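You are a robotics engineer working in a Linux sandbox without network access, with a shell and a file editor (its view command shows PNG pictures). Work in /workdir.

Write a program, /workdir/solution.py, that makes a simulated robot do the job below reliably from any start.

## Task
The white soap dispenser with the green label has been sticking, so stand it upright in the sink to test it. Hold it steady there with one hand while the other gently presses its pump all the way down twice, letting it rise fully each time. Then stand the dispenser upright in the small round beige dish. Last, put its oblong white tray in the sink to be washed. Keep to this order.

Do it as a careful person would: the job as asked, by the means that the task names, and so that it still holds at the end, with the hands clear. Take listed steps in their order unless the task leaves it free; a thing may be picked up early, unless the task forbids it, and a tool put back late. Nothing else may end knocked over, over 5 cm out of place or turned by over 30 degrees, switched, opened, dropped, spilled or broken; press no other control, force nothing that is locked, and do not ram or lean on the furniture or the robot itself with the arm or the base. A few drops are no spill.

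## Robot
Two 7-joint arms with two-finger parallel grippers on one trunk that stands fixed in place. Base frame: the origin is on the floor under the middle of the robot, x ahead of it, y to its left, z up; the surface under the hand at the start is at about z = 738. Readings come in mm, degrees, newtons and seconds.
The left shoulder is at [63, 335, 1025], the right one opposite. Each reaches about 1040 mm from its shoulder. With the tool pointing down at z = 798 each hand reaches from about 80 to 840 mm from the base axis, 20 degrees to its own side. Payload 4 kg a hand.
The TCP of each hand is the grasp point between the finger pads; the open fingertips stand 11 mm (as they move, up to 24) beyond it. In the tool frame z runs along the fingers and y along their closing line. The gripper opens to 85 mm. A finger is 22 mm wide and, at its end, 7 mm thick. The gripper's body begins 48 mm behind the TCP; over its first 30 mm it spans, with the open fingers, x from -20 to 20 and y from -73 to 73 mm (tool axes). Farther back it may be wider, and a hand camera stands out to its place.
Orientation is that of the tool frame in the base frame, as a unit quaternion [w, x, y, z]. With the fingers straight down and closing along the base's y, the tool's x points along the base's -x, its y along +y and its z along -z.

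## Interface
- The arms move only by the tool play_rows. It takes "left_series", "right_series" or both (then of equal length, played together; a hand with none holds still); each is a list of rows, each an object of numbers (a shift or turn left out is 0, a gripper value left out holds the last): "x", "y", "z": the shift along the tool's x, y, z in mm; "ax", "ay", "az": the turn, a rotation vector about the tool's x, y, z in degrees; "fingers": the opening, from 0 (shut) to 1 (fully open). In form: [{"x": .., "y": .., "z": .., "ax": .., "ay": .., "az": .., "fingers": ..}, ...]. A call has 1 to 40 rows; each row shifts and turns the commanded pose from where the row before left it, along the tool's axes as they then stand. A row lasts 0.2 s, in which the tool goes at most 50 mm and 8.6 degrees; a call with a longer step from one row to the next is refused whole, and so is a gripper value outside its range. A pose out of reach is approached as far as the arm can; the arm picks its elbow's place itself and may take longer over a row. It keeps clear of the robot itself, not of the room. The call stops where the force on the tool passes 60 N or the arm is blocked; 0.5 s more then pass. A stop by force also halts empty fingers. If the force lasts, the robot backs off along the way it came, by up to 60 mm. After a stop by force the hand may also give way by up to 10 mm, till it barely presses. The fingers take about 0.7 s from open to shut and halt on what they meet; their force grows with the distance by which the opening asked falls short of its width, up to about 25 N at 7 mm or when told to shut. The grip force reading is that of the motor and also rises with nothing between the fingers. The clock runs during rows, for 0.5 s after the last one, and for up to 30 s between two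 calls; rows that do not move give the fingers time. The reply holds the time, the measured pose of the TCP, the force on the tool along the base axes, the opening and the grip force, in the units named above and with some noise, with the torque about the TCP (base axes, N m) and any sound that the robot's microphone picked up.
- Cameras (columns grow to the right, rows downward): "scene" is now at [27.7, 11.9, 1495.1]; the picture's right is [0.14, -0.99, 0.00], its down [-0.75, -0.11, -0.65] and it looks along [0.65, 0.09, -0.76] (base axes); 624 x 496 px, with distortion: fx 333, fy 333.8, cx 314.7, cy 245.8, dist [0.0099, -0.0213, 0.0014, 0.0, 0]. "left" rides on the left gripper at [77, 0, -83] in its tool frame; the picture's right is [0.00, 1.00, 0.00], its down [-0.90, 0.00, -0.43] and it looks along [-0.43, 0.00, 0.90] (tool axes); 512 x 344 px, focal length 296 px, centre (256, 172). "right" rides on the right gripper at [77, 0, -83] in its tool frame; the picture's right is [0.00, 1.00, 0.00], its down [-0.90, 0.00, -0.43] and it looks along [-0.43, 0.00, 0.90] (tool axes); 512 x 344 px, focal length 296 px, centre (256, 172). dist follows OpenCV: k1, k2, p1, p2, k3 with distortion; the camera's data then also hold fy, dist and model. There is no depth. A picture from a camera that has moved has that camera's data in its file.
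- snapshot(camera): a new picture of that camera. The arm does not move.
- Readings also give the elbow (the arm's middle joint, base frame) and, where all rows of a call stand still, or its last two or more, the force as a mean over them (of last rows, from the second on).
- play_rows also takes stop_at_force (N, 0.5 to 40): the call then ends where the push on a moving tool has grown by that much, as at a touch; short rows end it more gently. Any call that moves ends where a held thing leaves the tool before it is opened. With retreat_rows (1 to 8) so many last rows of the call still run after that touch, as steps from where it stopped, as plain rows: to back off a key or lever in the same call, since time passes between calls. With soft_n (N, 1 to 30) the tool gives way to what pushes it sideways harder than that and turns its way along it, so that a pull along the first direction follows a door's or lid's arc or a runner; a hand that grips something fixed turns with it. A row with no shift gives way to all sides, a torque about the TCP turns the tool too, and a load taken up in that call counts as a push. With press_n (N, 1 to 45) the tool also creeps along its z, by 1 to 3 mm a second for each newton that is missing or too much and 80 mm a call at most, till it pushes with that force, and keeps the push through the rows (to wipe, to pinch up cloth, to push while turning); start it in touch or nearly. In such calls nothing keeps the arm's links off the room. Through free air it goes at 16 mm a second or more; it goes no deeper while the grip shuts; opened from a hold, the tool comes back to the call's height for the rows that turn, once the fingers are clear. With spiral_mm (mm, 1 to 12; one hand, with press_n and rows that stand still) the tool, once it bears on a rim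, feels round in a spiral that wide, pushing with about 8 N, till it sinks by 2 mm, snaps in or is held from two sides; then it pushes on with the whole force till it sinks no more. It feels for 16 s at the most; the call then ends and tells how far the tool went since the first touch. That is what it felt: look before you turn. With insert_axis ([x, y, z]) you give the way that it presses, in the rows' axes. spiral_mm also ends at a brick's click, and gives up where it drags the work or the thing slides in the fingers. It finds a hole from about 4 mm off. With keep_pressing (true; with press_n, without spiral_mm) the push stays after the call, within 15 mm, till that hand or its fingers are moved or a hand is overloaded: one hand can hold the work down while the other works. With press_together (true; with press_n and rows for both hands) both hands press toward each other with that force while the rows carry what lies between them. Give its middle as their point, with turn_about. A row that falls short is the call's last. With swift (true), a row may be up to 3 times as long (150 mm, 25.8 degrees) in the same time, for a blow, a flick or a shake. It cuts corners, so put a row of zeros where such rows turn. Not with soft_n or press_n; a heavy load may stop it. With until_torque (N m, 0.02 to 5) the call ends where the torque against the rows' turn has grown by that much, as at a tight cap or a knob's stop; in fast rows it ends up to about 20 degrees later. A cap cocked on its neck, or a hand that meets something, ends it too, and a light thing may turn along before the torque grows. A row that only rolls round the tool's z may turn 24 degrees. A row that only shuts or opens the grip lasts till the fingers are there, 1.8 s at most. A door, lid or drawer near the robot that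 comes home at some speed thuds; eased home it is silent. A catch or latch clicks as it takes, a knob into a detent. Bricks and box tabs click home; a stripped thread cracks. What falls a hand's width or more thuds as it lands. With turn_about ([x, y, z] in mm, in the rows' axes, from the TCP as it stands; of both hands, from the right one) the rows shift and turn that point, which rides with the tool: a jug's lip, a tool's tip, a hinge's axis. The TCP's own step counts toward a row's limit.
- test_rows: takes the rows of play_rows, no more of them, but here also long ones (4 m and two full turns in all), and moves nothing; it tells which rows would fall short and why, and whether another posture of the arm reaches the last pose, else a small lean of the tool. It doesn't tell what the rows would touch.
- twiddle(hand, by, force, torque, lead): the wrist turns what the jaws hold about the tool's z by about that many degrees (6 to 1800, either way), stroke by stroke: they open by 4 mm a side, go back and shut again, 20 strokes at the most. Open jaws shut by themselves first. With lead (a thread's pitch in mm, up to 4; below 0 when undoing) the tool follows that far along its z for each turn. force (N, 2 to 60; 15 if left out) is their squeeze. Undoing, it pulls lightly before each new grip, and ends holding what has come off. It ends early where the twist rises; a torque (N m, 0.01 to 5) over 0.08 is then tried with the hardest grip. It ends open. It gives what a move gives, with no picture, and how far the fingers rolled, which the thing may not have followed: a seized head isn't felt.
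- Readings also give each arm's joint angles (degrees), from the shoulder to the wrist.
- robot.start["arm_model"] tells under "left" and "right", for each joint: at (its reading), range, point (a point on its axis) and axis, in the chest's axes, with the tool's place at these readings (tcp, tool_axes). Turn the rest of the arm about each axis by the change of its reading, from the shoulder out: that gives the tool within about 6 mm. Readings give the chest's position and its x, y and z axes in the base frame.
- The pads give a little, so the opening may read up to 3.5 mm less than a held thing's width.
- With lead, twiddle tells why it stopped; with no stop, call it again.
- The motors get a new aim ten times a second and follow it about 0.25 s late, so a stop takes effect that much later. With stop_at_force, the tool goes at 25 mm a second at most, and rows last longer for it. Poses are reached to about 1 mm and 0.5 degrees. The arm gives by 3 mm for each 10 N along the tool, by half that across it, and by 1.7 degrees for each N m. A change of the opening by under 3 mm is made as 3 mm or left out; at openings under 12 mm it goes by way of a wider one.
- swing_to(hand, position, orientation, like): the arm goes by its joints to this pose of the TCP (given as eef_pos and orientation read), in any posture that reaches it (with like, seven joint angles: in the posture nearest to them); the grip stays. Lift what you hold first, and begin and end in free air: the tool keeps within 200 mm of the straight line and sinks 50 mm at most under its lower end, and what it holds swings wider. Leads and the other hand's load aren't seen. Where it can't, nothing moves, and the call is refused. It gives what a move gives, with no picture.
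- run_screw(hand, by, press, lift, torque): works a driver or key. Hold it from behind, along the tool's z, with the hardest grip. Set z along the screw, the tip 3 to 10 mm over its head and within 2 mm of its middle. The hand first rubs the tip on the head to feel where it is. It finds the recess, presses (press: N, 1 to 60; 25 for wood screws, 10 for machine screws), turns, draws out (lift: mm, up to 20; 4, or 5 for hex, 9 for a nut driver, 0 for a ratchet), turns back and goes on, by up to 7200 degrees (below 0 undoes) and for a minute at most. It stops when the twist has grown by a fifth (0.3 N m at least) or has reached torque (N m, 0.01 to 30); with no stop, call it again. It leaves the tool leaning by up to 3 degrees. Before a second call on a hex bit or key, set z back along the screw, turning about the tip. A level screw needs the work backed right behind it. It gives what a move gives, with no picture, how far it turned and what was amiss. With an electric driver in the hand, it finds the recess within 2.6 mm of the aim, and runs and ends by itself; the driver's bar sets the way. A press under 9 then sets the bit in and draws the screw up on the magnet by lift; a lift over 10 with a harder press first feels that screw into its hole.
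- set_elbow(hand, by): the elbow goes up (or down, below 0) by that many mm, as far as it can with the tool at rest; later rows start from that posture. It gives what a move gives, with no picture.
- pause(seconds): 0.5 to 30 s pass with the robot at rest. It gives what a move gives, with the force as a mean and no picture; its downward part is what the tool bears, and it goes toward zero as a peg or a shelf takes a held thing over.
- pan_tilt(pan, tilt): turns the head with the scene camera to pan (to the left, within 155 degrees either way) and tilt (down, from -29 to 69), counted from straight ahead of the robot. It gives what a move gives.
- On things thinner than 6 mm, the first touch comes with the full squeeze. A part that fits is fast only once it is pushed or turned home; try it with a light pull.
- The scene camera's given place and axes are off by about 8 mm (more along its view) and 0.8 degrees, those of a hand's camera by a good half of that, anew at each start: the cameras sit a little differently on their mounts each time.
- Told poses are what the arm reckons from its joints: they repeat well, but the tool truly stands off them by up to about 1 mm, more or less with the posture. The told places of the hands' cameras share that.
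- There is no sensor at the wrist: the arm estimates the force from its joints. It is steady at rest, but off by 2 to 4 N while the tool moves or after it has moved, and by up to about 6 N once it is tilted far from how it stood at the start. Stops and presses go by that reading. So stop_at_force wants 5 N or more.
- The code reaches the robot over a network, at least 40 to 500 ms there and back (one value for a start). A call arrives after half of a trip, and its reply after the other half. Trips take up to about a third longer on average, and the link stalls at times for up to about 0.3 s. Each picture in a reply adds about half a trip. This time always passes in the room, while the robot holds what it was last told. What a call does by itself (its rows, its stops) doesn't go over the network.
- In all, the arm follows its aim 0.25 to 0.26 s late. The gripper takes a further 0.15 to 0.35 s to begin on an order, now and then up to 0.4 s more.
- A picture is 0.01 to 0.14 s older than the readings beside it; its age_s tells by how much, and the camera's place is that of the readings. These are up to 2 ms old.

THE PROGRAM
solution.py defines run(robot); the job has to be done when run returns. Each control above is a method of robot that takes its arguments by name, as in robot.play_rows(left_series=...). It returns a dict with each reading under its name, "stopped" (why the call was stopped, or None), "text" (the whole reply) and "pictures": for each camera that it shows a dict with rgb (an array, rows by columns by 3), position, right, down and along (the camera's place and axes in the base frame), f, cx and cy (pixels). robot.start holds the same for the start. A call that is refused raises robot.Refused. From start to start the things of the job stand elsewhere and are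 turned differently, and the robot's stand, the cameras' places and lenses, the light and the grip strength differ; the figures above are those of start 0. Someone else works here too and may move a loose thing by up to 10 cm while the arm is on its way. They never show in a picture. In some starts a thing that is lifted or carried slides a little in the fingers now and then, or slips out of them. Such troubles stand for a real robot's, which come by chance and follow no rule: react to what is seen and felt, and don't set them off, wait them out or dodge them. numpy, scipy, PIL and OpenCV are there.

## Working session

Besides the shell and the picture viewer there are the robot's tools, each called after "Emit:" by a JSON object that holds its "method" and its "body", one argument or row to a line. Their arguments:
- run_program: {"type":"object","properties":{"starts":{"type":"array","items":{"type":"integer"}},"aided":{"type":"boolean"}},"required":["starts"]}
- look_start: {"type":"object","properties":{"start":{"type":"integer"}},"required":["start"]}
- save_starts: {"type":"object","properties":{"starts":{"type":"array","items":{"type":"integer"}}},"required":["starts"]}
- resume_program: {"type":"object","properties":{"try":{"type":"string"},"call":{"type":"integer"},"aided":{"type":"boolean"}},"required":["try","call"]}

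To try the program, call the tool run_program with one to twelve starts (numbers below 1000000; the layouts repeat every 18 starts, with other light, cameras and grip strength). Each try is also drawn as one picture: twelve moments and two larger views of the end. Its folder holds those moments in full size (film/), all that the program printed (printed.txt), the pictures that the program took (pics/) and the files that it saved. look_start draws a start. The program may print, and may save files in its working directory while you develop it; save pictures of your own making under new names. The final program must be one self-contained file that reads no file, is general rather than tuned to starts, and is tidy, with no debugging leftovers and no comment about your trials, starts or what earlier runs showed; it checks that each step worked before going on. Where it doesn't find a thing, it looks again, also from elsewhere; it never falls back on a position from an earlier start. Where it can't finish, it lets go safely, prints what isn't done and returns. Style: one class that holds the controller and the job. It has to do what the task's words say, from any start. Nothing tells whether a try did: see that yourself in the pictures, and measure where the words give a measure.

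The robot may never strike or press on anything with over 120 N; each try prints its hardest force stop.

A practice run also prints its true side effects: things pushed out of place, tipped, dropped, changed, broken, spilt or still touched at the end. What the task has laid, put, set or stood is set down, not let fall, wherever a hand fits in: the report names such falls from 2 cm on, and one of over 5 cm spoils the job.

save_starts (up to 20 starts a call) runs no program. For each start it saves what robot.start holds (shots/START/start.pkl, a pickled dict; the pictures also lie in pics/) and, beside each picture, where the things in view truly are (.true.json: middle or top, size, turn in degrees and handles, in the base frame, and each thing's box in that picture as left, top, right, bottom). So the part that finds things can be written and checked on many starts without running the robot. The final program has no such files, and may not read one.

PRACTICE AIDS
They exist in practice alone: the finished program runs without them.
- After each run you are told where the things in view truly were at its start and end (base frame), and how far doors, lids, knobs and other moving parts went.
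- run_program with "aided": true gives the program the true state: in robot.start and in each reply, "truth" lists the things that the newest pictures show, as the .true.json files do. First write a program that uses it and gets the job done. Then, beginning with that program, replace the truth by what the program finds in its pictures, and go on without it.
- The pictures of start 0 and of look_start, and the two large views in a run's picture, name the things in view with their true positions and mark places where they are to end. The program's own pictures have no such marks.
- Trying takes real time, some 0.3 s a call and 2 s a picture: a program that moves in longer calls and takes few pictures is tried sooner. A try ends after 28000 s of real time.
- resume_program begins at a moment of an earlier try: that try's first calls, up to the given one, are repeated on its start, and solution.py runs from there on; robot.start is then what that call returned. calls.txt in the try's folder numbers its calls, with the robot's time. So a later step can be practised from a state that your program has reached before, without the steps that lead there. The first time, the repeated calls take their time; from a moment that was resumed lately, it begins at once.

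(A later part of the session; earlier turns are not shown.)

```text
l 97.9 err [-0.1  0.5  0.5] F [2.1, 0.7, 0.7] gap 29.7 q [30, 50, 14, 45, -9, 65, -109] el [345, 173, 1292]  []
l 101.2 err [ 0.3 -0.1  0.5] F [0.1, 0.2, 1.8] gap 29.7 q [29, 53, 14, 45, -10, 62, -109] el [356, 169, 1276]  []
### MOVED soap tray [800.0, 30.0, 928.0] 0.0 -> [797.0, 30.0, 941.0] 0.0 20 hand [754.6, 31.7, 947.2] 102.7
l 102.7 err  F [0.6, 0.8, 0.6] gap 4.1 q [30, 53, 15, 44, -9, 63, -109] el [357, 167, 1274]  []
l 105.7 err [ 0.5  0.2 -0.2] F [1.7, 0.0, -2.2] gap 4.1 q [30, 49, 15, 45, -9, 66, -110] el [338, 173, 1299]  []
### SLID soap tray [-0. 37. 20.] [-0. 38. 25.] [572.0, 6.0, 796.0] 0.0 2 110.4
l 110.4 err [ 1.5 -1.4 12.8] F [-1.8, 3.0, 19.1] gap 4.1 q [38, 46, 10, 81, -15, 51, -111] el [304, 148, 1315]  []
l 111.6 err [ 1.6 -1.3 61.7] F [2.0, 1.1, 0.8] gap 4.1 q [38, 46, 10, 80, -15, 52, -111] el [306, 148, 1314] stopped in row 3 (left hand): the force  
l 113.3 err  F [2.0, 1.0, 0.0] gap 25.9 q [38, 46, 10, 81, -15, 52, -111] el [305, 149, 1315]  []
l 115.8 err [ 0.5  0.6 -0.9] F [1.9, -0.2, -0.9] gap 25.9 q [38, 36, 13, 63, -12, 80, -116] el [256, 183, 1367]  []
### END {'name': 'soap dispenser', 'centre': [599.0, 19.0, 762.0], 'size': [78.0, 50.0, 137.0], 'yaw': 89.0, 'tilt': 90, 'foot_top_z': [735.0, 790.0]} [504.0, 543.0, 929.0] {'name': 'soap tray', 'centre': [570.0, 7.0, 796.0], 'size': [80.0, 200.0, 18.0], 'yaw': 0.0, 'tilt': 5, 'foot_top_z': [778.0, 813.0]}

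start 12: the program ran to its end; ended at 104 s after 83 calls; force stops 0; side effects: none; picture: runs/007_start12/film.png
truly, at the start (base frame, mm): soap dispenser middle [747.0, -34.0, 991.0], turned 96.0 degrees; kitchen sink top [512.0, -160.0, 738.0], turned 0.0 degrees; soap dispenser pump middle [748.0, -44.0, 1081.0], slid to -0.0 (shut 0.0, open 13.0); spoon dish middle [422.0, 357.0, 929.0], turned -106.0 degrees; soap tray middle [742.0, 11.0, 928.0], turned -174.0 degrees; faucet spout middle [683.0, -289.0, 1228.0], turned to 60.0 degrees (shut 0.0, open 60.0)
truly, at the end (base frame, mm): soap dispenser middle [421.0, 356.0, 990.0], turned 161.0 degrees; kitchen sink top [512.0, -160.0, 738.0], turned 0.0 degrees; soap dispenser pump middle [431.0, 353.0, 1079.0], slid to -0.0 (shut 0.0, open 13.0); spoon dish middle [422.0, 357.0, 929.0], turned -107.0 degrees; soap tray middle [742.0, 11.0, 928.0], turned -174.0 degrees; dish brush middle [695.0, 376.0, 1039.0], turned -135.0 degrees; faucet spout middle [683.0, -289.0, 1228.0], turned to 60.0 degrees (shut 0.0, open 60.0); stoneware crock middle [725.0, 390.0, 986.0], turned 0.0 degrees; bottle brush middle [751.0, 364.0, 1037.0], turned 41.0 degrees; left tip-out tray middle [247.0, 88.0, 747.0], turned to -0.0 degrees (shut 0.0, open 40.0); faucet lever middle [740.0, -283.0, 998.0], turned to 0.0 degrees (shut 0.0, open 45.0); round cheese board middle [650.0, 657.0, 1027.0], turned -58.0 degrees
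truly, parts that move: soap dispenser pump slides from 0 (shut) to 13 (open) mm: -0 at the start, -0 to 13 on the way, -0 at the end; faucet spout turns from 0 (shut) to 60 (open) degrees: 60 at the start, 60 to 60 on the way, 60 at the end; faucet lever turns from 0 (shut) to 45 (open) degrees: 0 at the start, 0 to 0 on the way, 0 at the end; sink window left crank turns from 0 (shut) to 720 (open) degrees: 0 at the start, 0 to 0 on the way, 0 at the end; left tip-out tray turns from 0 (shut) to 40 (open) degrees: -0 at the start, -0 to -0 on the way, -0 at the end
[-1.2, -0.2, -3.6] gap 30.4 q [56, 87, 158, 108, 125, -105, -175] el [313, -6, 1045]  []
l 77.8 err [ 0.9 -0.1  0.3] F [-1.4, 1.2, -3.4] gap 30.4 q [56, 90, 158, 111, 124, -105, -175] el [313, -7, 1019]  []
l 80.7 err [-0.5 -0.4 16.4] F [-1.3, -0.7, -2.7] gap 30.4 q [55, 94, 158, 114, 122, -106, -175] el [315, -4, 994] stopped in row 11 (left hand): the force 
l 81.9 err  F [-1.4, -0.4, -0.4] gap 55.4 q [55, 94, 158, 114, 122, -106, -175] el [316, -3, 995]  []
l 83.5 err [20.4 59.1  1.3] F [0.2, 0.8, -1.0] gap 55.4 q [57, 92, 168, 106, 128, -118, -176] el [306, -11, 1008]  []
l 84.5 err [-174.6  252.7  -42. ] F [0.2, 1.2, -1.1] gap 55.4 q [57, 92, 168, 106, 127, -117, -175] el [305, -12, 1009]  []
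l 85.3 err [-203.5  252.7    7.9] F [0.4, 0.8, -1.4] gap 55.4 q [57, 92, 168, 106, 127, -117, -176] el [305, -12, 1009]  []
l 87.0 err [-263.3  279.4   46.8] F [0.3, 1.0, -1.6] gap 29.7 q [57, 92, 168, 106, 127, -118, -176] el [305, -12, 1011]  []
l 88.0 err [-287.6  282.5  112.1] F [0.3, 0.8, -1.5] gap 29.7 q [57, 92, 168, 106, 127, -117, -175] el [304, -13, 1012]  []
l 92.3 err [-295.3  283.8  133.6] F [-0.1, 0.3, -1.4] gap 29.7 q [57, 92, 167, 106, 126, -118, -175] el [304, -13, 1010]  []
l 93.8 err  F [-0.1, 0.8, -1.7] gap 0.0 q [57, 92, 167, 106, 126, -118, -175] el [304, -13, 1011]  []
l 96.5 err [-274.5  283.7   91.4] F [-0.9, 0.1, -1.0] gap 0.0 q [57, 92, 167, 107, 126, -118, -175] el [304, -13, 1011]  []
l 97.3 err [-79.9 281.9 271.1] F [-1.0, 0.2, -1.0] gap 0.0 q [57, 92, 167, 107, 126, -118, -175] el [304, -13, 1011]  []
### SLID soap tray [-208.  416.   22.] [-203.  418.   23.] [742.0, 11.0, 928.0] -174.0 0 98.3
### SLID soap tray [-203.  418.   23.] [-199.  419.   23.] [742.0, 11.0, 928.0] -174.0 0 99.4
### SLID soap tray [-197.  418.   22.] [-193.  419.   19.] [742.0, 11.0, 928.0] -174.0 0 101.8
l 101.8 err [-80.7 281.6 304.9] F [-1.3, -1.0, -1.4] gap 0.0 q [57, 92, 166, 109, 126, -118, -175] el [302, -14, 1005]  []
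l 103.2 err  F [-1.4, -1.1, -1.5] gap 26.1 q [57, 92, 166, 109, 126, -118, -175] el [302, -14, 1005]  []
l 104.0 err [-80.9 280.2  44.6] F [-1.3, -0.5, -1.4] gap 26.1 q [57, 92, 166, 109, 126, -118, -175] el [302, -14, 1005]  []
### END {'name': 'soap dispenser', 'centre': [421.0, 356.0, 990.0], 'size': [78.0, 50.0, 137.0], 'yaw': 161.0, 'tilt': 0, 'foot_top_z': [921.0, 1058.0]} [422.0, 357.0, 929.0] {'name': 'soap tray', 'centre': [742.0, 11.0, 928.0], 'size': [80.0, 200.0, 18.0], 'yaw': -174.0, 'tilt': 0, 'foot_top_z': [919.0, 937.0]}
```

```bash
cd /workdir; for r in $(ls -d runs/* | tail -12); do echo == $r; grep -A1 '^### STOP' $r/printed.txt | cut -c1-300; grep '^###' $r/printed.txt | cut -c1-330; grep '^P' $r/printed.txt | tail -1; done
```

```text
== runs/007_start0
### STOP , tilt: [8.0, 49.2]
stopped in row 5 (left hand): the held thing left the tool; the commanded pose is now the measured one dict_keys(['stopped', 'text', 'time_s', 'left_eef_pos', 'left_orientation', 'left_contact_force', 'left_moment', 'left_finger_gap', 'left_gripper_force', 'left_joint angles', 'left_elbow', 'right_e
### SLID soap dispenser [43. -0. 26.] [47.  0. 27.] [582.0, -41.0, 837.0] -102.0 0 17.1
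### MOVED soap tray [750.0, 30.0, 928.0] 0.0 -> [748.0, 30.0, 941.0] 0.0 19 hand [705.2, 31.4, 946.7] 92.8
### SLID soap tray [ 0. 38. 20.] [ 4. 34. 69.] [743.0, 30.0, 928.0] 1.0 0 95.3
### STOP , tilt: [8.0, 49.2]
### {'name': 'soap tray', 'centre': [743.0, 30.0, 928.0], 'size': [80.0, 200.0, 18.0], 'yaw': 1.0, 'tilt': 0, 'foot_top_z': [919.0, 937.0]}
P 14 [583.5, -38.0, 913.5] [-9.7, -6.0, 38.5] [5.3, 0.8, 3.7] None [13.0]
== runs/007_start1
### SLID soap dispenser [-39.   1.  41.] [-42.  -0.  41.] [367.0, 394.0, 1036.0] -25.0 0 75.5
### SLID soap dispenser [-42.   1.  41.] [-44.  -1.  43.] [400.0, 488.0, 1034.0] -28.0 1 77.7
### MOVED soap tray [800.0, 30.0, 928.0] 0.0 -> [798.0, 30.0, 941.0] 0.0 20 hand [754.3, 31.5, 949.3] 99.4
### END {'name': 'soap dispenser', 'centre': [400.0, 487.0, 989.0], 'size': [78.0, 50.0, 137.0], 'yaw': -29.0, 'tilt': 0, 'foot_top_z': [921.0, 1058.0]} [401.0, 488.0, 929.0] {'name': 'soap tray', 'centre': [570.0, 8.0, 747.0], 'size': [80.0, 200.0, 18.0], 'yaw': 0.0, 'tilt': 0, 'foot_top_z': [738.0, 756.0]}
P 12 [634.0, -39.8, 913.8] [-5.1, -4.1, 28.0] [4.5, -0.4, -2.2] None [13.0]
== runs/007_start10
### MOVED soap tray [750.0, 30.0, 928.0] 0.0 -> [747.0, 30.0, 941.0] 0.0 19 hand [704.1, 32.2, 947.6] 102.6
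### END {'name': 'soap dispenser', 'centre': [383.0, 451.0, 989.0], 'size': [78.0, 50.0, 137.0], 'yaw': -20.0, 'tilt': 0, 'foot_top_z': [921.0, 1058.0]} [382.0, 451.0, 929.0] {'name': 'soap tray', 'centre': [520.0, 8.0, 747.0], 'size': [80.0, 200.0, 18.0], 'yaw': 0.0, 'tilt': 0, 'foot_top_z': [738.0, 756.0]}
P 11 [583.9, -39.5, 913.7] [-6.0, -1.9, 25.9] [3.4, 2.4, -0.1] None [13.0]
== runs/007_start11
### SLID soap dispenser [-39.  -1.  40.] [-42.  -1.  42.] [430.0, 337.0, 1040.0] -17.0 3 75.7
### MOVED soap dispenser [503.0, 541.0, 990.0] -20.0 -> [438.0, 418.0, 1019.0] -45.0 13 hand [459.5, 420.6, 1089.2] 88.3
### MOVED soap dispenser [438.0, 418.0, 1019.0] -45.0 -> [434.0, 436.0, 1019.0] -45.0 22 hand [459.5, 420.6, 1089.2] 88.3
### MOVED soap dispenser [434.0, 436.0, 1019.0] -45.0 -> [599.0, 19.0, 762.0] 89.0 90 hand [606.8, 75.8, 1123.0] 92.3
### MOVED soap tray [800.0, 30.0, 928.0] 0.0 -> [797.0, 30.0, 941.0] 0.0 20 hand [754.6, 31.7, 947.2] 102.7
### SLID soap tray [-0. 37. 20.] [-0. 38. 25.] [572.0, 6.0, 796.0] 0.0 2 110.4
### END {'name': 'soap dispenser', 'centre': [599.0, 19.0, 762.0], 'size': [78.0, 50.0, 137.0], 'yaw': 89.0, 'tilt': 90, 'foot_top_z': [735.0, 790.0]} [504.0, 543.0, 929.0] {'name': 'soap tray', 'centre': [570.0, 7.0, 796.0], 'size': [80.0, 200.0, 18.0], 'yaw': 0.0, 'tilt': 5, 'foot_top_z': [778.0, 813.0]}
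P 13 [635.7, -38.8, 913.8] [-6.9, -3.7, 30.2] [6.0, 2.6, -0.2] None [13.0]
== runs/007_start12
### SLID soap tray [-208.  416.   22.] [-203.  418.   23.] [742.0, 11.0, 928.0] -174.0 0 98.3
### SLID soap tray [-203.  418.   23.] [-199.  419.   23.] [742.0, 11.0, 928.0] -174.0 0 99.4
### SLID soap tray [-197.  418.   22.] [-193.  419.   19.] [742.0, 11.0, 928.0] -174.0 0 101.8
### END {'name': 'soap dispenser', 'centre': [421.0, 356.0, 990.0], 'size': [78.0, 50.0, 137.0], 'yaw': 161.0, 'tilt': 0, 'foot_top_z': [921.0, 1058.0]} [422.0, 357.0, 929.0] {'name': 'soap tray', 'centre': [742.0, 11.0, 928.0], 'size': [80.0, 200.0, 18.0], 'yaw': -174.0, 'tilt': 0, 'foot_top_z': [919.0, 937.0]}
P 14 [584.4, -39.1, 914.4] [-8.2, -7.3, 40.5] [1.3, 1.2, -1.2] None [13.0]
== runs/007_start2
### SLID soap dispenser [43.  0. 25.] [46. -0. 25.] [581.0, -41.0, 839.0] -102.0 0 19.2
### SLID soap dispenser [-39.  -0.  40.] [-42.   0.  41.] [247.0, 273.0, 1041.0] -16.0 2 78.8
### MOVED soap tray [744.0, -15.0, 928.0] 10.0 -> [742.0, -16.0, 941.0] 10.0 19 hand [698.7, -21.4, 948.4] 106.7
### SLID soap tray [ 0. 38. 22.] [ 1. 38. 29.] [521.0, 7.0, 778.0] 0.0 3 114.6
### END {'name': 'soap dispenser', 'centre': [321.0, 479.0, 989.0], 'size': [78.0, 50.0, 137.0], 'yaw': -20.0, 'tilt': 0, 'foot_top_z': [921.0, 1058.0]} [323.0, 481.0, 929.0] {'name': 'soap tray', 'centre': [521.0, 7.0, 747.0], 'size': [80.0, 200.0, 18.0], 'yaw': 0.0, 'tilt': 0, 'foot_top_z': [738.0, 756.0]}
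P 13 [582.4, -39.9, 913.5] [-7.3, -4.1, 34.7] [3.6, 0.3, -2.2] None [13.0]
== runs/007_start3
### MOVED soap tray [800.0, 30.0, 928.0] 0.0 -> [797.0, 30.0, 941.0] 0.0 20 hand [753.9, 32.0, 947.1] 129.0
### END {'name': 'soap dispenser', 'centre': [351.0, 420.0, 989.0], 'size': [78.0, 50.0, 137.0], 'yaw': -22.0, 'tilt': 0, 'foot_top_z': [921.0, 1058.0]} [351.0, 421.0, 929.0] {'name': 'soap tray', 'centre': [570.0, 8.0, 747.0], 'size': [80.0, 200.0, 18.0], 'yaw': 0.0, 'tilt': 0, 'foot_top_z': [738.0, 756.0]}
P 13 [633.5, -41.0, 913.6] [-5.2, -4.5, 29.7] [5.9, 0.7, 0.3] None [13.0]
== runs/007_start4
### MOVED soap tray [734.0, -21.0, 928.0] -168.0 -> [731.0, -22.0, 941.0] -168.0 20 hand [688.4, -29.4, 949.0] 111.5
### END {'name': 'soap dispenser', 'centre': [467.0, 431.0, 990.0], 'size': [78.0, 50.0, 137.0], 'yaw': 160.0, 'tilt': 0, 'foot_top_z': [921.0, 1058.0]} [466.0, 431.0, 929.0] {'name': 'soap tray', 'centre': [520.0, 8.0, 747.0], 'size': [80.0, 200.0, 18.0], 'yaw': 180.0, 'tilt': 0, 'foot_top_z': [738.0, 756.0]}
P 12 [582.0, -40.4, 913.1] [-5.7, -6.7, 31.5] [2.3, 0.5, 4.4] None [13.0]
== runs/007_start5
### STOP , tilt: [4.1, 42.7]
stopped in row 5 (left hand): the held thing left the tool; the commanded pose is now the measured one dict_keys(['stopped', 'text', 'time_s', 'left_eef_pos', 'left_orientation', 'left_contact_force', 'left_moment', 'left_finger_gap', 'left_gripper_force', 'left_joint angles', 'left_elbow', 'right_e
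### MOVED soap tray [800.0, 30.0, 928.0] 0.0 -> [798.0, 30.0, 941.0] 1.0 20 hand [754.6, 32.2, 946.0] 107.6
### SLID soap tray [-1. 39. 20.] [ 8. 14. 70.] [772.0, 34.0, 928.0] 4.0 0 111.0
### STOP , tilt: [4.1, 42.7]
### {'name': 'soap tray', 'centre': [772.0, 34.0, 928.0], 'size': [80.0, 200.0, 18.0], 'yaw': 4.0, 'tilt': 0, 'foot_top_z': [919.0, 937.0]}
P 12 [631.7, -40.8, 913.1] [-7.7, -4.1, 25.6] [2.0, 0.1, 0.8] None [13.0]
== runs/007_start6
### MOVED soap tray [800.0, 30.0, 928.0] 0.0 -> [796.0, 30.0, 941.0] 0.0 20 hand [753.7, 31.3, 950.8] 97.0
### END {'name': 'soap dispenser', 'centre': [501.0, 617.0, 989.0], 'size': [78.0, 50.0, 137.0], 'yaw': -19.0, 'tilt': 0, 'foot_top_z': [921.0, 1058.0]} [502.0, 617.0, 929.0] {'name': 'soap tray', 'centre': [569.0, 8.0, 747.0], 'size': [80.0, 200.0, 18.0], 'yaw': 0.0, 'tilt': 0, 'foot_top_z': [738.0, 756.0]}
P 10 [633.5, -39.4, 913.5] [-4.4, -2.4, 21.2] [0.5, 2.2, -2.1] None [13.0]
== runs/007_start7
### SLID soap dispenser [43.  0. 25.] [47.  0. 26.] [580.0, -40.0, 838.0] 82.0 1 19.6
### MOVED soap tray [735.0, 13.0, 928.0] -180.0 -> [759.0, -40.0, 928.0] -179.0 0 hand [679.6, 18.3, 974.7] 106.2
### SLID soap tray [-54.  61.  48.] [-52.  67.  93.] [762.0, -44.0, 928.0] -179.0 0 114.3
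### SLID soap tray [-52.  67.  93.] [ -65.  280. -115.] [762.0, -44.0, 928.0] -179.0 0 119.0
### SLID soap tray [ -65.  280. -115.] [ -67.  280. -161.] [762.0, -44.0, 928.0] -179.0 0 123.5
### END {'name': 'soap dispenser', 'centre': [423.0, 323.0, 990.0], 'size': [78.0, 50.0, 137.0], 'yaw': 163.0, 'tilt': 0, 'foot_top_z': [921.0, 1058.0]} [422.0, 324.0, 929.0] {'name': 'soap tray', 'centre': [762.0, -44.0, 928.0], 'size': [80.0, 200.0, 18.0], 'yaw': -179.0, 'tilt': 0, 'foot_top_z': [919.0, 937.0]}
P 15 [580.7, -38.7, 913.3] [-8.3, -6.7, 43.6] [4.2, 4.2, -2.0] None [13.0]
== runs/007_start9
### MOVED soap tray [800.0, 30.0, 928.0] 0.0 -> [797.0, 30.0, 941.0] 0.0 20 hand [754.0, 32.3, 947.3] 114.0
### END {'name': 'soap dispenser', 'centre': [380.0, 500.0, 990.0], 'size': [78.0, 50.0, 137.0], 'yaw': -21.0, 'tilt': 0, 'foot_top_z': [921.0, 1058.0]} [380.0, 500.0, 929.0] {'name': 'soap tray', 'centre': [570.0, 8.0, 747.0], 'size': [80.0, 200.0, 18.0], 'yaw': 0.0, 'tilt': 0, 'foot_top_z': [738.0, 756.0]}
P 11 [632.8, -39.8, 913.5] [-3.4, -3.2, 25.2] [1.8, 1.6, 1.9] None [13.0]
```

```bash
cd /workdir; ls; ls dev runs view | head -150; cat dev/lib0.py; cat dev/e6.py
```

```text
dev
pics
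runs
shots
solution.py
start0
view
dev:
e1.py
e2.py
e3.py
e4.py
e5.py
e6.py
geo.py
kin.py
lib0.py
mont.py
mont2.py
t.py
tt.py

runs:
002_start0
003_start0
004_start0
005_start0
006_start8
007_start0
007_start1
007_start10
007_start11
007_start12
007_start2
007_start3
007_start4
007_start5
007_start6
007_start7
007_start9

view:
a.png
b.png
c.png
m_scene0.png
m_scene1.png
m_scene2.png
import numpy as np, pickle, cv2
from scipy.spatial.transform import Rotation as Rot

def aim(az, pitch, top=False):
    a, p = np.radians([az, pitch])
    z = np.array([np.cos(p)*np.cos(a), np.cos(p)*np.sin(a), -np.sin(p)])
    x = np.array([np.sin(p)*np.cos(a), np.sin(p)*np.sin(a), np.cos(p)]) * (1 if top else -1)
    return np.column_stack([x, np.cross(z, x), z])

class X:
    def __init__(s, robot):
        s.r = robot; s.last = dict(robot.start); s.log=[]
    def upd(s, rep):
        s.last.update(rep); return rep
    def pose(s, h):
        q = s.last[h+'_orientation']
        return np.array(s.last[h+'_eef_pos'], float), Rot.from_quat([*q[1:], q[0]]).as_matrix()
    def rows(s, h, way, mm=40, deg=7.5, fingers=None):
        p, R = s.pose(h); rows=[]
        for p1, R1 in way:
            p1 = np.array(p1, float); R1 = R if R1 is None else R1
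            w = Rot.from_matrix(R.T@R1).as_rotvec()
            n = int(max(1, np.ceil(np.linalg.norm(p1-p)/mm), np.ceil(np.degrees(np.linalg.norm(w))/deg)))
            d = (p1-p)/n
            for i in range(n):
                l = R.T@d
                row = dict(zip(['x','y','z','ax','ay','az'], map(float,[*l, *np.degrees(w/n)])))
                if fingers is not None: row['fingers']=fingers
                rows.append(row); R = R@Rot.from_rotvec(w/n).as_matrix()
            p = p1
        return rows
    def go(s, h, *way, mm=40, deg=7.5, fingers=None, **kw):
        rows = s.rows(h, way, mm, deg, fingers)
        for i in range(0, len(rows), 40):
            rep = s.upd(s.r.play_rows(**{h+'_series': rows[i:i+40]}, **kw))
            if rep['stopped']: break
        s.show(h, way[-1][0], rep)
        return rep
    def show(s,h,goal,rep):
        print(h,'t',rep['time_s'],'goal',np.round(goal,1),'at',rep[h+'_eef_pos'],'F',rep[h+'_contact_force'],'M',rep[h+'_moment'],'gap',rep[h+'_finger_gap'],rep[h+'_gripper_force'],'q',rep[h+'_joint angles'],'el',rep[h+'_elbow'],'stop',rep['stopped'], list(rep.get('pictures',{})))
    def grip(s,h,f,n=1):
        rep=s.upd(s.r.play_rows(**{h+'_series':[{'fingers':f}]*n})); s.show(h,[0,0,0],rep); return rep
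    def snap(s, c, name=None):
        rep = s.r.snapshot(camera=c); s.upd(rep)
        if name: pickle.dump(rep, open(name+'.pkl','wb'))
        return rep
    def look(s, h, target, az, pitch, dist, top=False, name=None):
        R = aim(az, pitch + (-25.5 if top else 25.5), top)
        cam = np.array(target) - dist*(R@np.array([-.43,0,.9]))
        p = cam - R@np.array([77,0,-83.])
        s.go(h,(p,R)); return s.snap(h,name)
class A(X):
    def upd(s, rep):
        s.last.update(rep)
        if 'truth' in rep:
            for t in rep['truth']:
                o=s.T.get(t['name'])
                if o and t['name'] in ('soap dispenser','soap tray','spoon dish'):
                    d=np.array(t['centre'])-o['centre']
                    if t['name']!=s.held and np.linalg.norm(d)>6: print('### MOVED',t['name'],o['centre'],o['yaw'],'->',t['centre'],t['yaw'],t['tilt'],'hand',s.last['left_eef_pos'],s.last['time_s'])
                    if t['name']==s.held:
                        p,R=s.pose('left'); rel=R.T@(t['centre']-p)
                        if s.rel is not None and np.linalg.norm(rel-s.rel)>2.5: print('### SLID',t['name'],s.rel.round(),rel.round(),t['centre'],t['yaw'],t['tilt'],s.last['time_s'])
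                        s.rel=rel
                s.T[t['name']]=t
        return rep
    def hold(s,n): s.held=n; s.rel=None; s.upd(s.r.pause(seconds=.5))
    def show(s,h,goal,rep):
        print(h[0],rep['time_s'],'err',(np.array(rep[h+'_eef_pos'])-goal).round(1) if np.any(goal) else '','F',rep[h+'_contact_force'],'gap',rep[h+'_finger_gap'],'q',np.round(rep[h+'_joint angles']).astype(int).tolist(),'el',np.round(rep[h+'_elbow']).astype(int).tolist(),(rep['stopped'] or '')[:40],rep['text'].split('head pan')[-1].split('\n')[1:] if not rep['stopped'] else '')
        if rep['stopped'] and 'as much as was asked' not in rep['stopped']:
            print('### STOP',rep['text'].split('head pan')[-1],rep.keys())
            s.upd(s.r.pause(seconds=1)); s.snap('left','lost0'); s.snap('scene','lost1'); print('###',s.T.get(s.held)); raise StopIteration
def run(robot):
    try: job(robot)
    except StopIteration: pass
def job(robot):
    x = A(robot); x.held=None; x.T={t['name']:t for t in robot.start['truth']}
    sx,sy,_=x.T['kitchen sink']['top']
    x.go('right',([380,-280,1220],aim(-10,90)))
    x.go('left',([sx+30,sy+180,1130],aim(0,45))); x.snap('left','v1')
    def disp():
        t=x.T['soap dispenser']; return np.array(t['centre']), (t['yaw']+180)%180-90
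    for d,n in (110,'v2'),(45,'v3'):
        for k in range(2):
            D,az=disp(); az=np.clip(az,-20,20); R=aim(az,30); G=D+[0,0,50]; f=np.array([*R[:2,2],0]); f/=np.linalg.norm(f)
            x.go('left',(G-d*f,R),mm=25); x.snap('left',n)
            if np.linalg.norm(disp()[0]-D)<5: break
    x.go('left',(G,R),mm=15)
    x.grip('left',0); x.hold('soap dispenser')
    x.go('left',(G+[0,0,30],R),mm=10)
    S=np.array([sx+70,sy+120,738+118.]); R=aim(-15,30)
    x.go('left',([S[0],G[1],G[2]+30],R),(S+[0,0,150],R),(S+[0,0,35],R),mm=25); x.snap('left','v4')
    x.go('left',(S+[0,0,-15],R),mm=3,stop_at_force=6)
    x.grip('left',.65); x.held=None
    D,az=disp()
    G=D+[0,0,49]; x.go('left',(G,R),mm=3); x.grip('left',0)
    top=G+[0,0,48]; Rr=aim(-60,90)
    x.go('right',([sx+10,-120,1100],Rr),(top+[0,0,100],Rr),fingers=0); x.go('right',(top+[0,0,60],Rr),mm=15)
    x.snap('right','p0')
    x.go('right',(top+[0,0,28],Rr),mm=15)
    for k in range(16):
        rep=x.upd(robot.play_rows(right_series=[{'z':3}]))
        print('P',k,rep['right_eef_pos'],rep['right_contact_force'],rep['left_contact_force'],rep['stopped'],[t['now'] for t in rep.get('truth',[]) if 'pump' in t['name']])
        if rep['right_contact_force'][2]>50 or k and z-rep['right_eef_pos'][2]<.3: break
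        z=rep['right_eef_pos'][2]
    x.upd(robot.play_rows(right_series=[{'z':-(32+3*k+3)/7}]*7)); print('up',x.T['soap dispenser pump']['now']); x.snap('right','p3')
    x.go('right',(top+[0,0,150],Rr),([380,-280,1220],aim(-10,90)))
    x.grip('left',.65)
    R1=aim(az,45); R2=aim(az,45,True); Rh=R1@Rot.from_euler('z',-90,degrees=True).as_matrix()
    H=G-100*R2[:,2]+[0,0,40]
    x.go('left',(G-50*R[:,2],R),(H,R1)); x.snap('left','v5'); x.go('left',(H,Rh),(H,R2)); x.snap('left','v6')
    D,az=disp(); G=D+[0,0,56]; R2=aim(az,45,True)
    x.go('left',(G-60*R2[:,2],R2),(G,R2),mm=15); x.grip('left',0); x.hold('soap dispenser'); x.snap('left','v7')
    x.go('left',([G[0],G[1],1100],R2),mm=25)
    C=np.array(x.T['spoon dish']['centre']); a=70; R3=aim(a,45,True); f=np.array([np.cos(np.radians(a)),np.sin(np.radians(a)),0])
    C[2]=921+124
    x.go('left',(C-220*f+[0,0,55],R3),mm=25); x.snap('left','d0')
    C[:2]=x.T['spoon dish']['centre'][:2]
    x.go('left',(C-100*f+[0,0,50],R3),mm=20); x.snap('left','d1')
    C[:2]=x.T['spoon dish']['centre'][:2]
    x.go('left',(C+[0,0,50],R3),mm=20)
    C[:2]=x.T['spoon dish']['centre'][:2]
    x.go('left',(C+[0,0,25],R3),mm=10)
    x.go('left',(C+[0,0,-15],R3),mm=3,stop_at_force=6)
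    x.grip('left',.65); x.held=None
    p,_=x.pose('left')
    x.go('left',(p-60*R3[:,2],R3),(p-130*f+[0,0,40],R3),mm=20); x.snap('left','d2')
    x.go('left',([sx+60,sy+200,1130],aim(70,80,True)))
    def tray_R(az,tilt,lean):
        return Rot.from_euler('z',az,degrees=True).as_matrix()@Rot.from_euler('y',-tilt,degrees=True).as_matrix()@aim(-90,90-lean)
    x.go('left',([sx+90,sy+200,1080],tray_R(0,30,-15))); x.snap('left','t0'); x.snap('scene','t1')
    for d in 100,30:
        t=x.T['soap tray']; az=(t['yaw']+90)%180-90; n=np.array([np.cos(np.radians(az)),np.sin(np.radians(az)),0])
        R=tray_R(az,20,5); W=np.array(t['centre'])-38*n; W[2]=927; G=W-22*R[:,2]
        x.go('left',(G-d*R[:,2],R),fingers=.35); x.snap('left','t%d'%d)
    x.go('left',(G,R),mm=3,stop_at_force=6)
    x.grip('left',0); x.hold('soap tray')
    x.go('left',(G+[-20,0,40],R),mm=10)
    R=tray_R(0,0,5); S=np.array([sx-30,sy+170,738+8+22.])
    x.go('left',([S[0],S[1],G[2]+40],R),(S+[0,0,40],R),mm=20)
    x.go('left',(S+[0,0,-10],R),mm=3,stop_at_force=6)
    x.grip('left',.3); x.held=None; x.go('left',(S+[0,0,250],R),fingers=None); x.snap('left','t5')
    print('### END',x.T['soap dispenser'],x.T['spoon dish']['centre'],x.T['soap tray'])
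```

```bash
cd /workdir; cat dev/geo.py; cat dev/kin.py; cat dev/mont2.py; cat dev/tt.py
```

```text
import pickle,cv2,numpy as np,json
def load(f):
    if f.endswith('.pkl'):
        r=pickle.load(open(f,'rb')); return list(r['pictures'].values())[0]
    p=json.load(open(f[:-4]+'.json')); p={k:(np.array(v) if isinstance(v,list) else v) for k,v in p.items()}
    p['rgb']=cv2.imread(f)[:,:,::-1].copy(); return p
def proj(p,P):
    d=np.asarray(P,float)-p['position']; z=d@p['along']; x=d@p['right']/z; y=d@p['down']/z
    if 'dist' in p:
        k1,k2,p1,p2,k3=p['dist']; r=x*x+y*y; g=1+k1*r+k2*r*r+k3*r**3
        x,y=x*g+2*p1*x*y+p2*(r+2*x*x), y*g+p1*(r+2*y*y)+2*p2*x*y
    return np.stack([x*p['f']+p['cx'],y*p.get('fy',p['f'])+p['cy']],-1)
def rect(p,o,u,v,ur,vr,s,grid=10,lab=True):
    U,V=np.meshgrid(np.arange(ur[0],ur[1],np.sign(ur[1]-ur[0])/s),np.arange(vr[0],vr[1],np.sign(vr[1]-vr[0])/s))
    q=proj(p,np.array(o,float)+U[...,None]*np.array(u)+V[...,None]*np.array(v)).astype('f')
    im=cv2.remap(np.ascontiguousarray(p['rgb'][:,:,::-1]),q[...,0]-.5,q[...,1]-.5,cv2.INTER_CUBIC)
    if grid:
        ov=im.copy()
        for g in range(int(np.ceil(min(ur)/grid))*grid,int(max(ur)),grid):
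            c=int(abs(g-ur[0])*s); cv2.line(ov,(c,0),(c,9999),(255,255,0),1); cv2.putText(im,str(g),(c+1,10),0,.35,(0,255,0));cv2.putText(ov,str(g),(c+1,10),0,.35,(0,255,0))
        for g in range(int(np.ceil(min(vr)/grid))*grid,int(max(vr)),grid):
            c=int(abs(g-vr[0])*s); cv2.line(ov,(0,c),(9999,c),(255,255,0),1); cv2.putText(im,str(g),(1,c-1),0,.35,(0,255,0));cv2.putText(ov,str(g),(1,c-1),0,.35,(0,255,0))
        im=cv2.addWeighted(im,.7,ov,.3,0)
    return im
def ray(p,u,v):
    x=(u-p['cx'])/p['f']; y=(v-p['cy'])/p.get('fy',p['f'])
    if 'dist' in p: x,y=cv2.undistortPoints(np.array([[[x,y]]]),np.eye(3),np.array(p['dist']))[0,0]
    d=p['along']+x*p['right']+y*p['down']; return d/np.linalg.norm(d)
def tri(*obs):
    A=np.zeros((3,3));b=np.zeros(3)
    for p,u,v in obs:
        d=ray(p,u,v); M=np.eye(3)-np.outer(d,d); A+=M; b+=M@p['position']
    P=np.linalg.solve(A,b); return P.round(),[np.round(proj(p,P)-(u,v),1) for p,u,v in obs]
def onz(p,u,v,z,k=2):
    d=ray(p,u,v); return (p['position']+d*(z-p['position'][k])/d[k]).round(1)
import pickle,numpy as np
from scipy.spatial.transform import Rotation as Rot
from lib0 import aim
S=pickle.load(open('/workdir/shots/0/start.pkl','rb'))
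class Arm:
    def __init__(s,h):
        m=S['arm_model'][h]; s.at=np.array(m['at']); s.rng=np.array(m['range']); s.pt=np.array(m['point'])+S['chest position']; s.ax=np.array(m['axis']); s.ax/=np.linalg.norm(s.ax,axis=1)[:,None]
        s.tcp=np.array(m['tcp'])+S['chest position']; s.R=np.array(m['tool_axes']).T
    def fk(s,q):
        R=np.eye(3); t=np.zeros(3); P=[];A=[]
        Rs=Rot.from_rotvec(s.ax*np.radians(np.array(q)-s.at)[:,None]).as_matrix()
        for i in range(7):
            P.append(R@s.pt[i]+t); A.append(R@s.ax[i])
            t=t+R@(s.pt[i]-Rs[i]@s.pt[i]); R=R@Rs[i]
        return R@s.tcp+t,R@s.R,np.array(P),np.array(A)
    def ik(s,p,R,q,n=60):
        q=np.array(q,float)
        for _ in range(n):
            p0,R0,P,A=s.fk(q)
            e=np.r_[p-p0,300*Rot.from_matrix(R@R0.T).as_rotvec()]
            if np.linalg.norm(e)<.3: return q
            J=np.vstack([np.cross(A,p0-P).T,300*A.T])
            d=np.degrees(J.T@np.linalg.solve(J@J.T+100*np.eye(6),e)); d*=min(1,20/abs(d).max())
            q=np.clip(q+d,s.rng[:,0],s.rng[:,1])
        return None
    def all(s,p,R,n=150,seed=0):
        g=np.random.default_rng(seed); out=[]
        for _ in range(n):
            q=s.ik(np.array(p,float),R,g.uniform(s.rng[:,0],s.rng[:,1]))
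            if q is not None: out.append(q)
        return out
if __name__=='__main__':
    np.set_printoptions(precision=0,suppress=True,linewidth=200)
    L=Arm('left')
    print(L.fk([18.6, 40.4, -60.4, 69.4, 34.6, 88.2, 107.0])[0], L.fk([-107.5, 55.6, -130.1, 119.4, 52.3, 79.3, 150.3])[0])
    def rep(name,arm,p,R):
        qs=arm.all(p,R); print('==',name,len(qs))
        qs=[q for q in qs if q[1]>-20]
        qs.sort(key=lambda q:-arm.fk(q)[2][3][2])
        for q in qs[:6]: print('  ',q,arm.fk(q)[2][3],arm.fk(q)[2][5])
    for top in (False,True):
        rep(f'pick top={top}',L,[750,75,1042],aim(0,30,top))
        rep(f'pick2 top={top}',L,[790,-89,1042],aim(-10,30,top))
        rep(f'sink top={top}',L,[560,-60,858],aim(-45,30,top))
        rep(f'sink2 top={top}',L,[590,-40,858],aim(-20,30,top))
import sys,pickle,cv2,numpy as np,glob
out=sys.argv[1]; cols=int(sys.argv[2]); sc=float(sys.argv[3])
ims=[]
for f in sys.argv[4:]:
    if f.endswith('.pkl'):
        r=pickle.load(open(f,'rb')); p=list(r['pictures'].values())[0]; im=p['rgb'][:,:,::-1]
        if p['down'][2]>0: im=im[::-1,::-1]
    else: im=cv2.imread(f)
    im=cv2.resize(np.ascontiguousarray(im),None,fx=sc,fy=sc,interpolation=cv2.INTER_CUBIC)
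    cv2.putText(im,'/'.join(f.split('/')[-3:]).replace('runs/','').replace('pics/',''),(5,18),0,.55,(0,255,0),1)
    ims.append(im)
H=max(i.shape[0] for i in ims);W=max(i.shape[1] for i in ims)
ims=[np.pad(i,((0,H-i.shape[0]),(0,W-i.shape[1]),(0,0))) for i in ims]
while len(ims)%cols: ims.append(np.zeros_like(ims[0]))
cv2.imwrite(out,np.vstack([np.hstack(ims[i:i+cols]) for i in range(0,len(ims),cols)]))
import pickle,json,numpy as np,sys
for s in map(int,sys.argv[1:]):
    d=pickle.load(open(f'shots/{s}/start.pkl','rb'))
    T={}
    for c in ['scene','left','right']:
        for t in json.load(open(f'shots/{s}/pics/000_{c}.true.json'))['things']: T[t['name']]=t
    print('==',s,'L',d['left_eef_pos'],'R',d['right_eef_pos'],d['head pan, tilt'],d['chest position'])
    for n in sorted(T):
        t=T[n]; print('   ',n,t.get('centre',t.get('top')),t.get('size',''),t.get('yaw',''),t.get('foot_top_z',''),t.get('handles',''),t.get('pivot',''),t.get('now',''),t.get('shut_open',''))
```

View /workdir/start0/pics/000_scene.png

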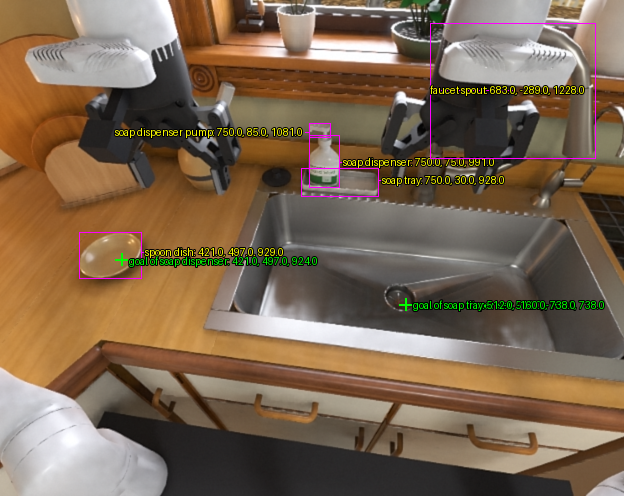

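```bash
cd /workdir; python3 dev/mont2.py view/a.png 3 1 shots/{0,1,2,3,4,5,6,7,8}/pics/000_scene.png; python3 dev/mont2.py view/b.png 3 1 shots/{9,10,11,12,13,14,15,16,17}/pics/000_scene.png; ls shots/0/pics runs/007_start0; python3 dev/tt.py 0
```

```text
runs/007_start0:
calls.txt
d0.pkl
d1.pkl
d2.pkl
film
film.png
lost0.pkl
lost1.pkl
p0.pkl
p3.pkl
pics
printed.txt
solution.py
t0.pkl
t1.pkl
t100.pkl
t30.pkl
v1.pkl
v2.pkl
v3.pkl
v4.pkl
v5.pkl
v6.pkl
v7.pkl

shots/0/pics:
000_left.json
000_left.png
000_left.true.json
000_right.json
000_right.png
000_right.true.json
000_scene.json
000_scene.png
000_scene.true.json
== 0 L [319.2, 198.9, 1247.9] R [362.7, -100.6, 1247.9] [8.1, 49.2] [0.1, -0.1, 1024.8]
    faucet spout [683.0, -289.0, 1228.0]    [[687.0, -281.0, 1314.0]] [740.0, -190.0, 919.0] 60.0 [0.0, 60.0]
    kitchen sink [512.0, -160.0, 738.0] [305.0, 680.0] 0.0     
    soap dispenser [750.0, 75.0, 991.0] [78.0, 50.0, 137.0] -90.0 [923.0, 1060.0]    
    soap dispenser pump [750.0, 85.0, 1081.0]    [[750.0, 75.0, 1088.0]]  -0.0 [0.0, 13.0]
    soap tray [750.0, 30.0, 928.0] [80.0, 200.0, 18.0] 0.0 [919.0, 937.0]    
    spoon dish [421.0, 497.0, 929.0] [124.0, 118.0, 28.0] -145.0 [915.0, 943.0]    
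```

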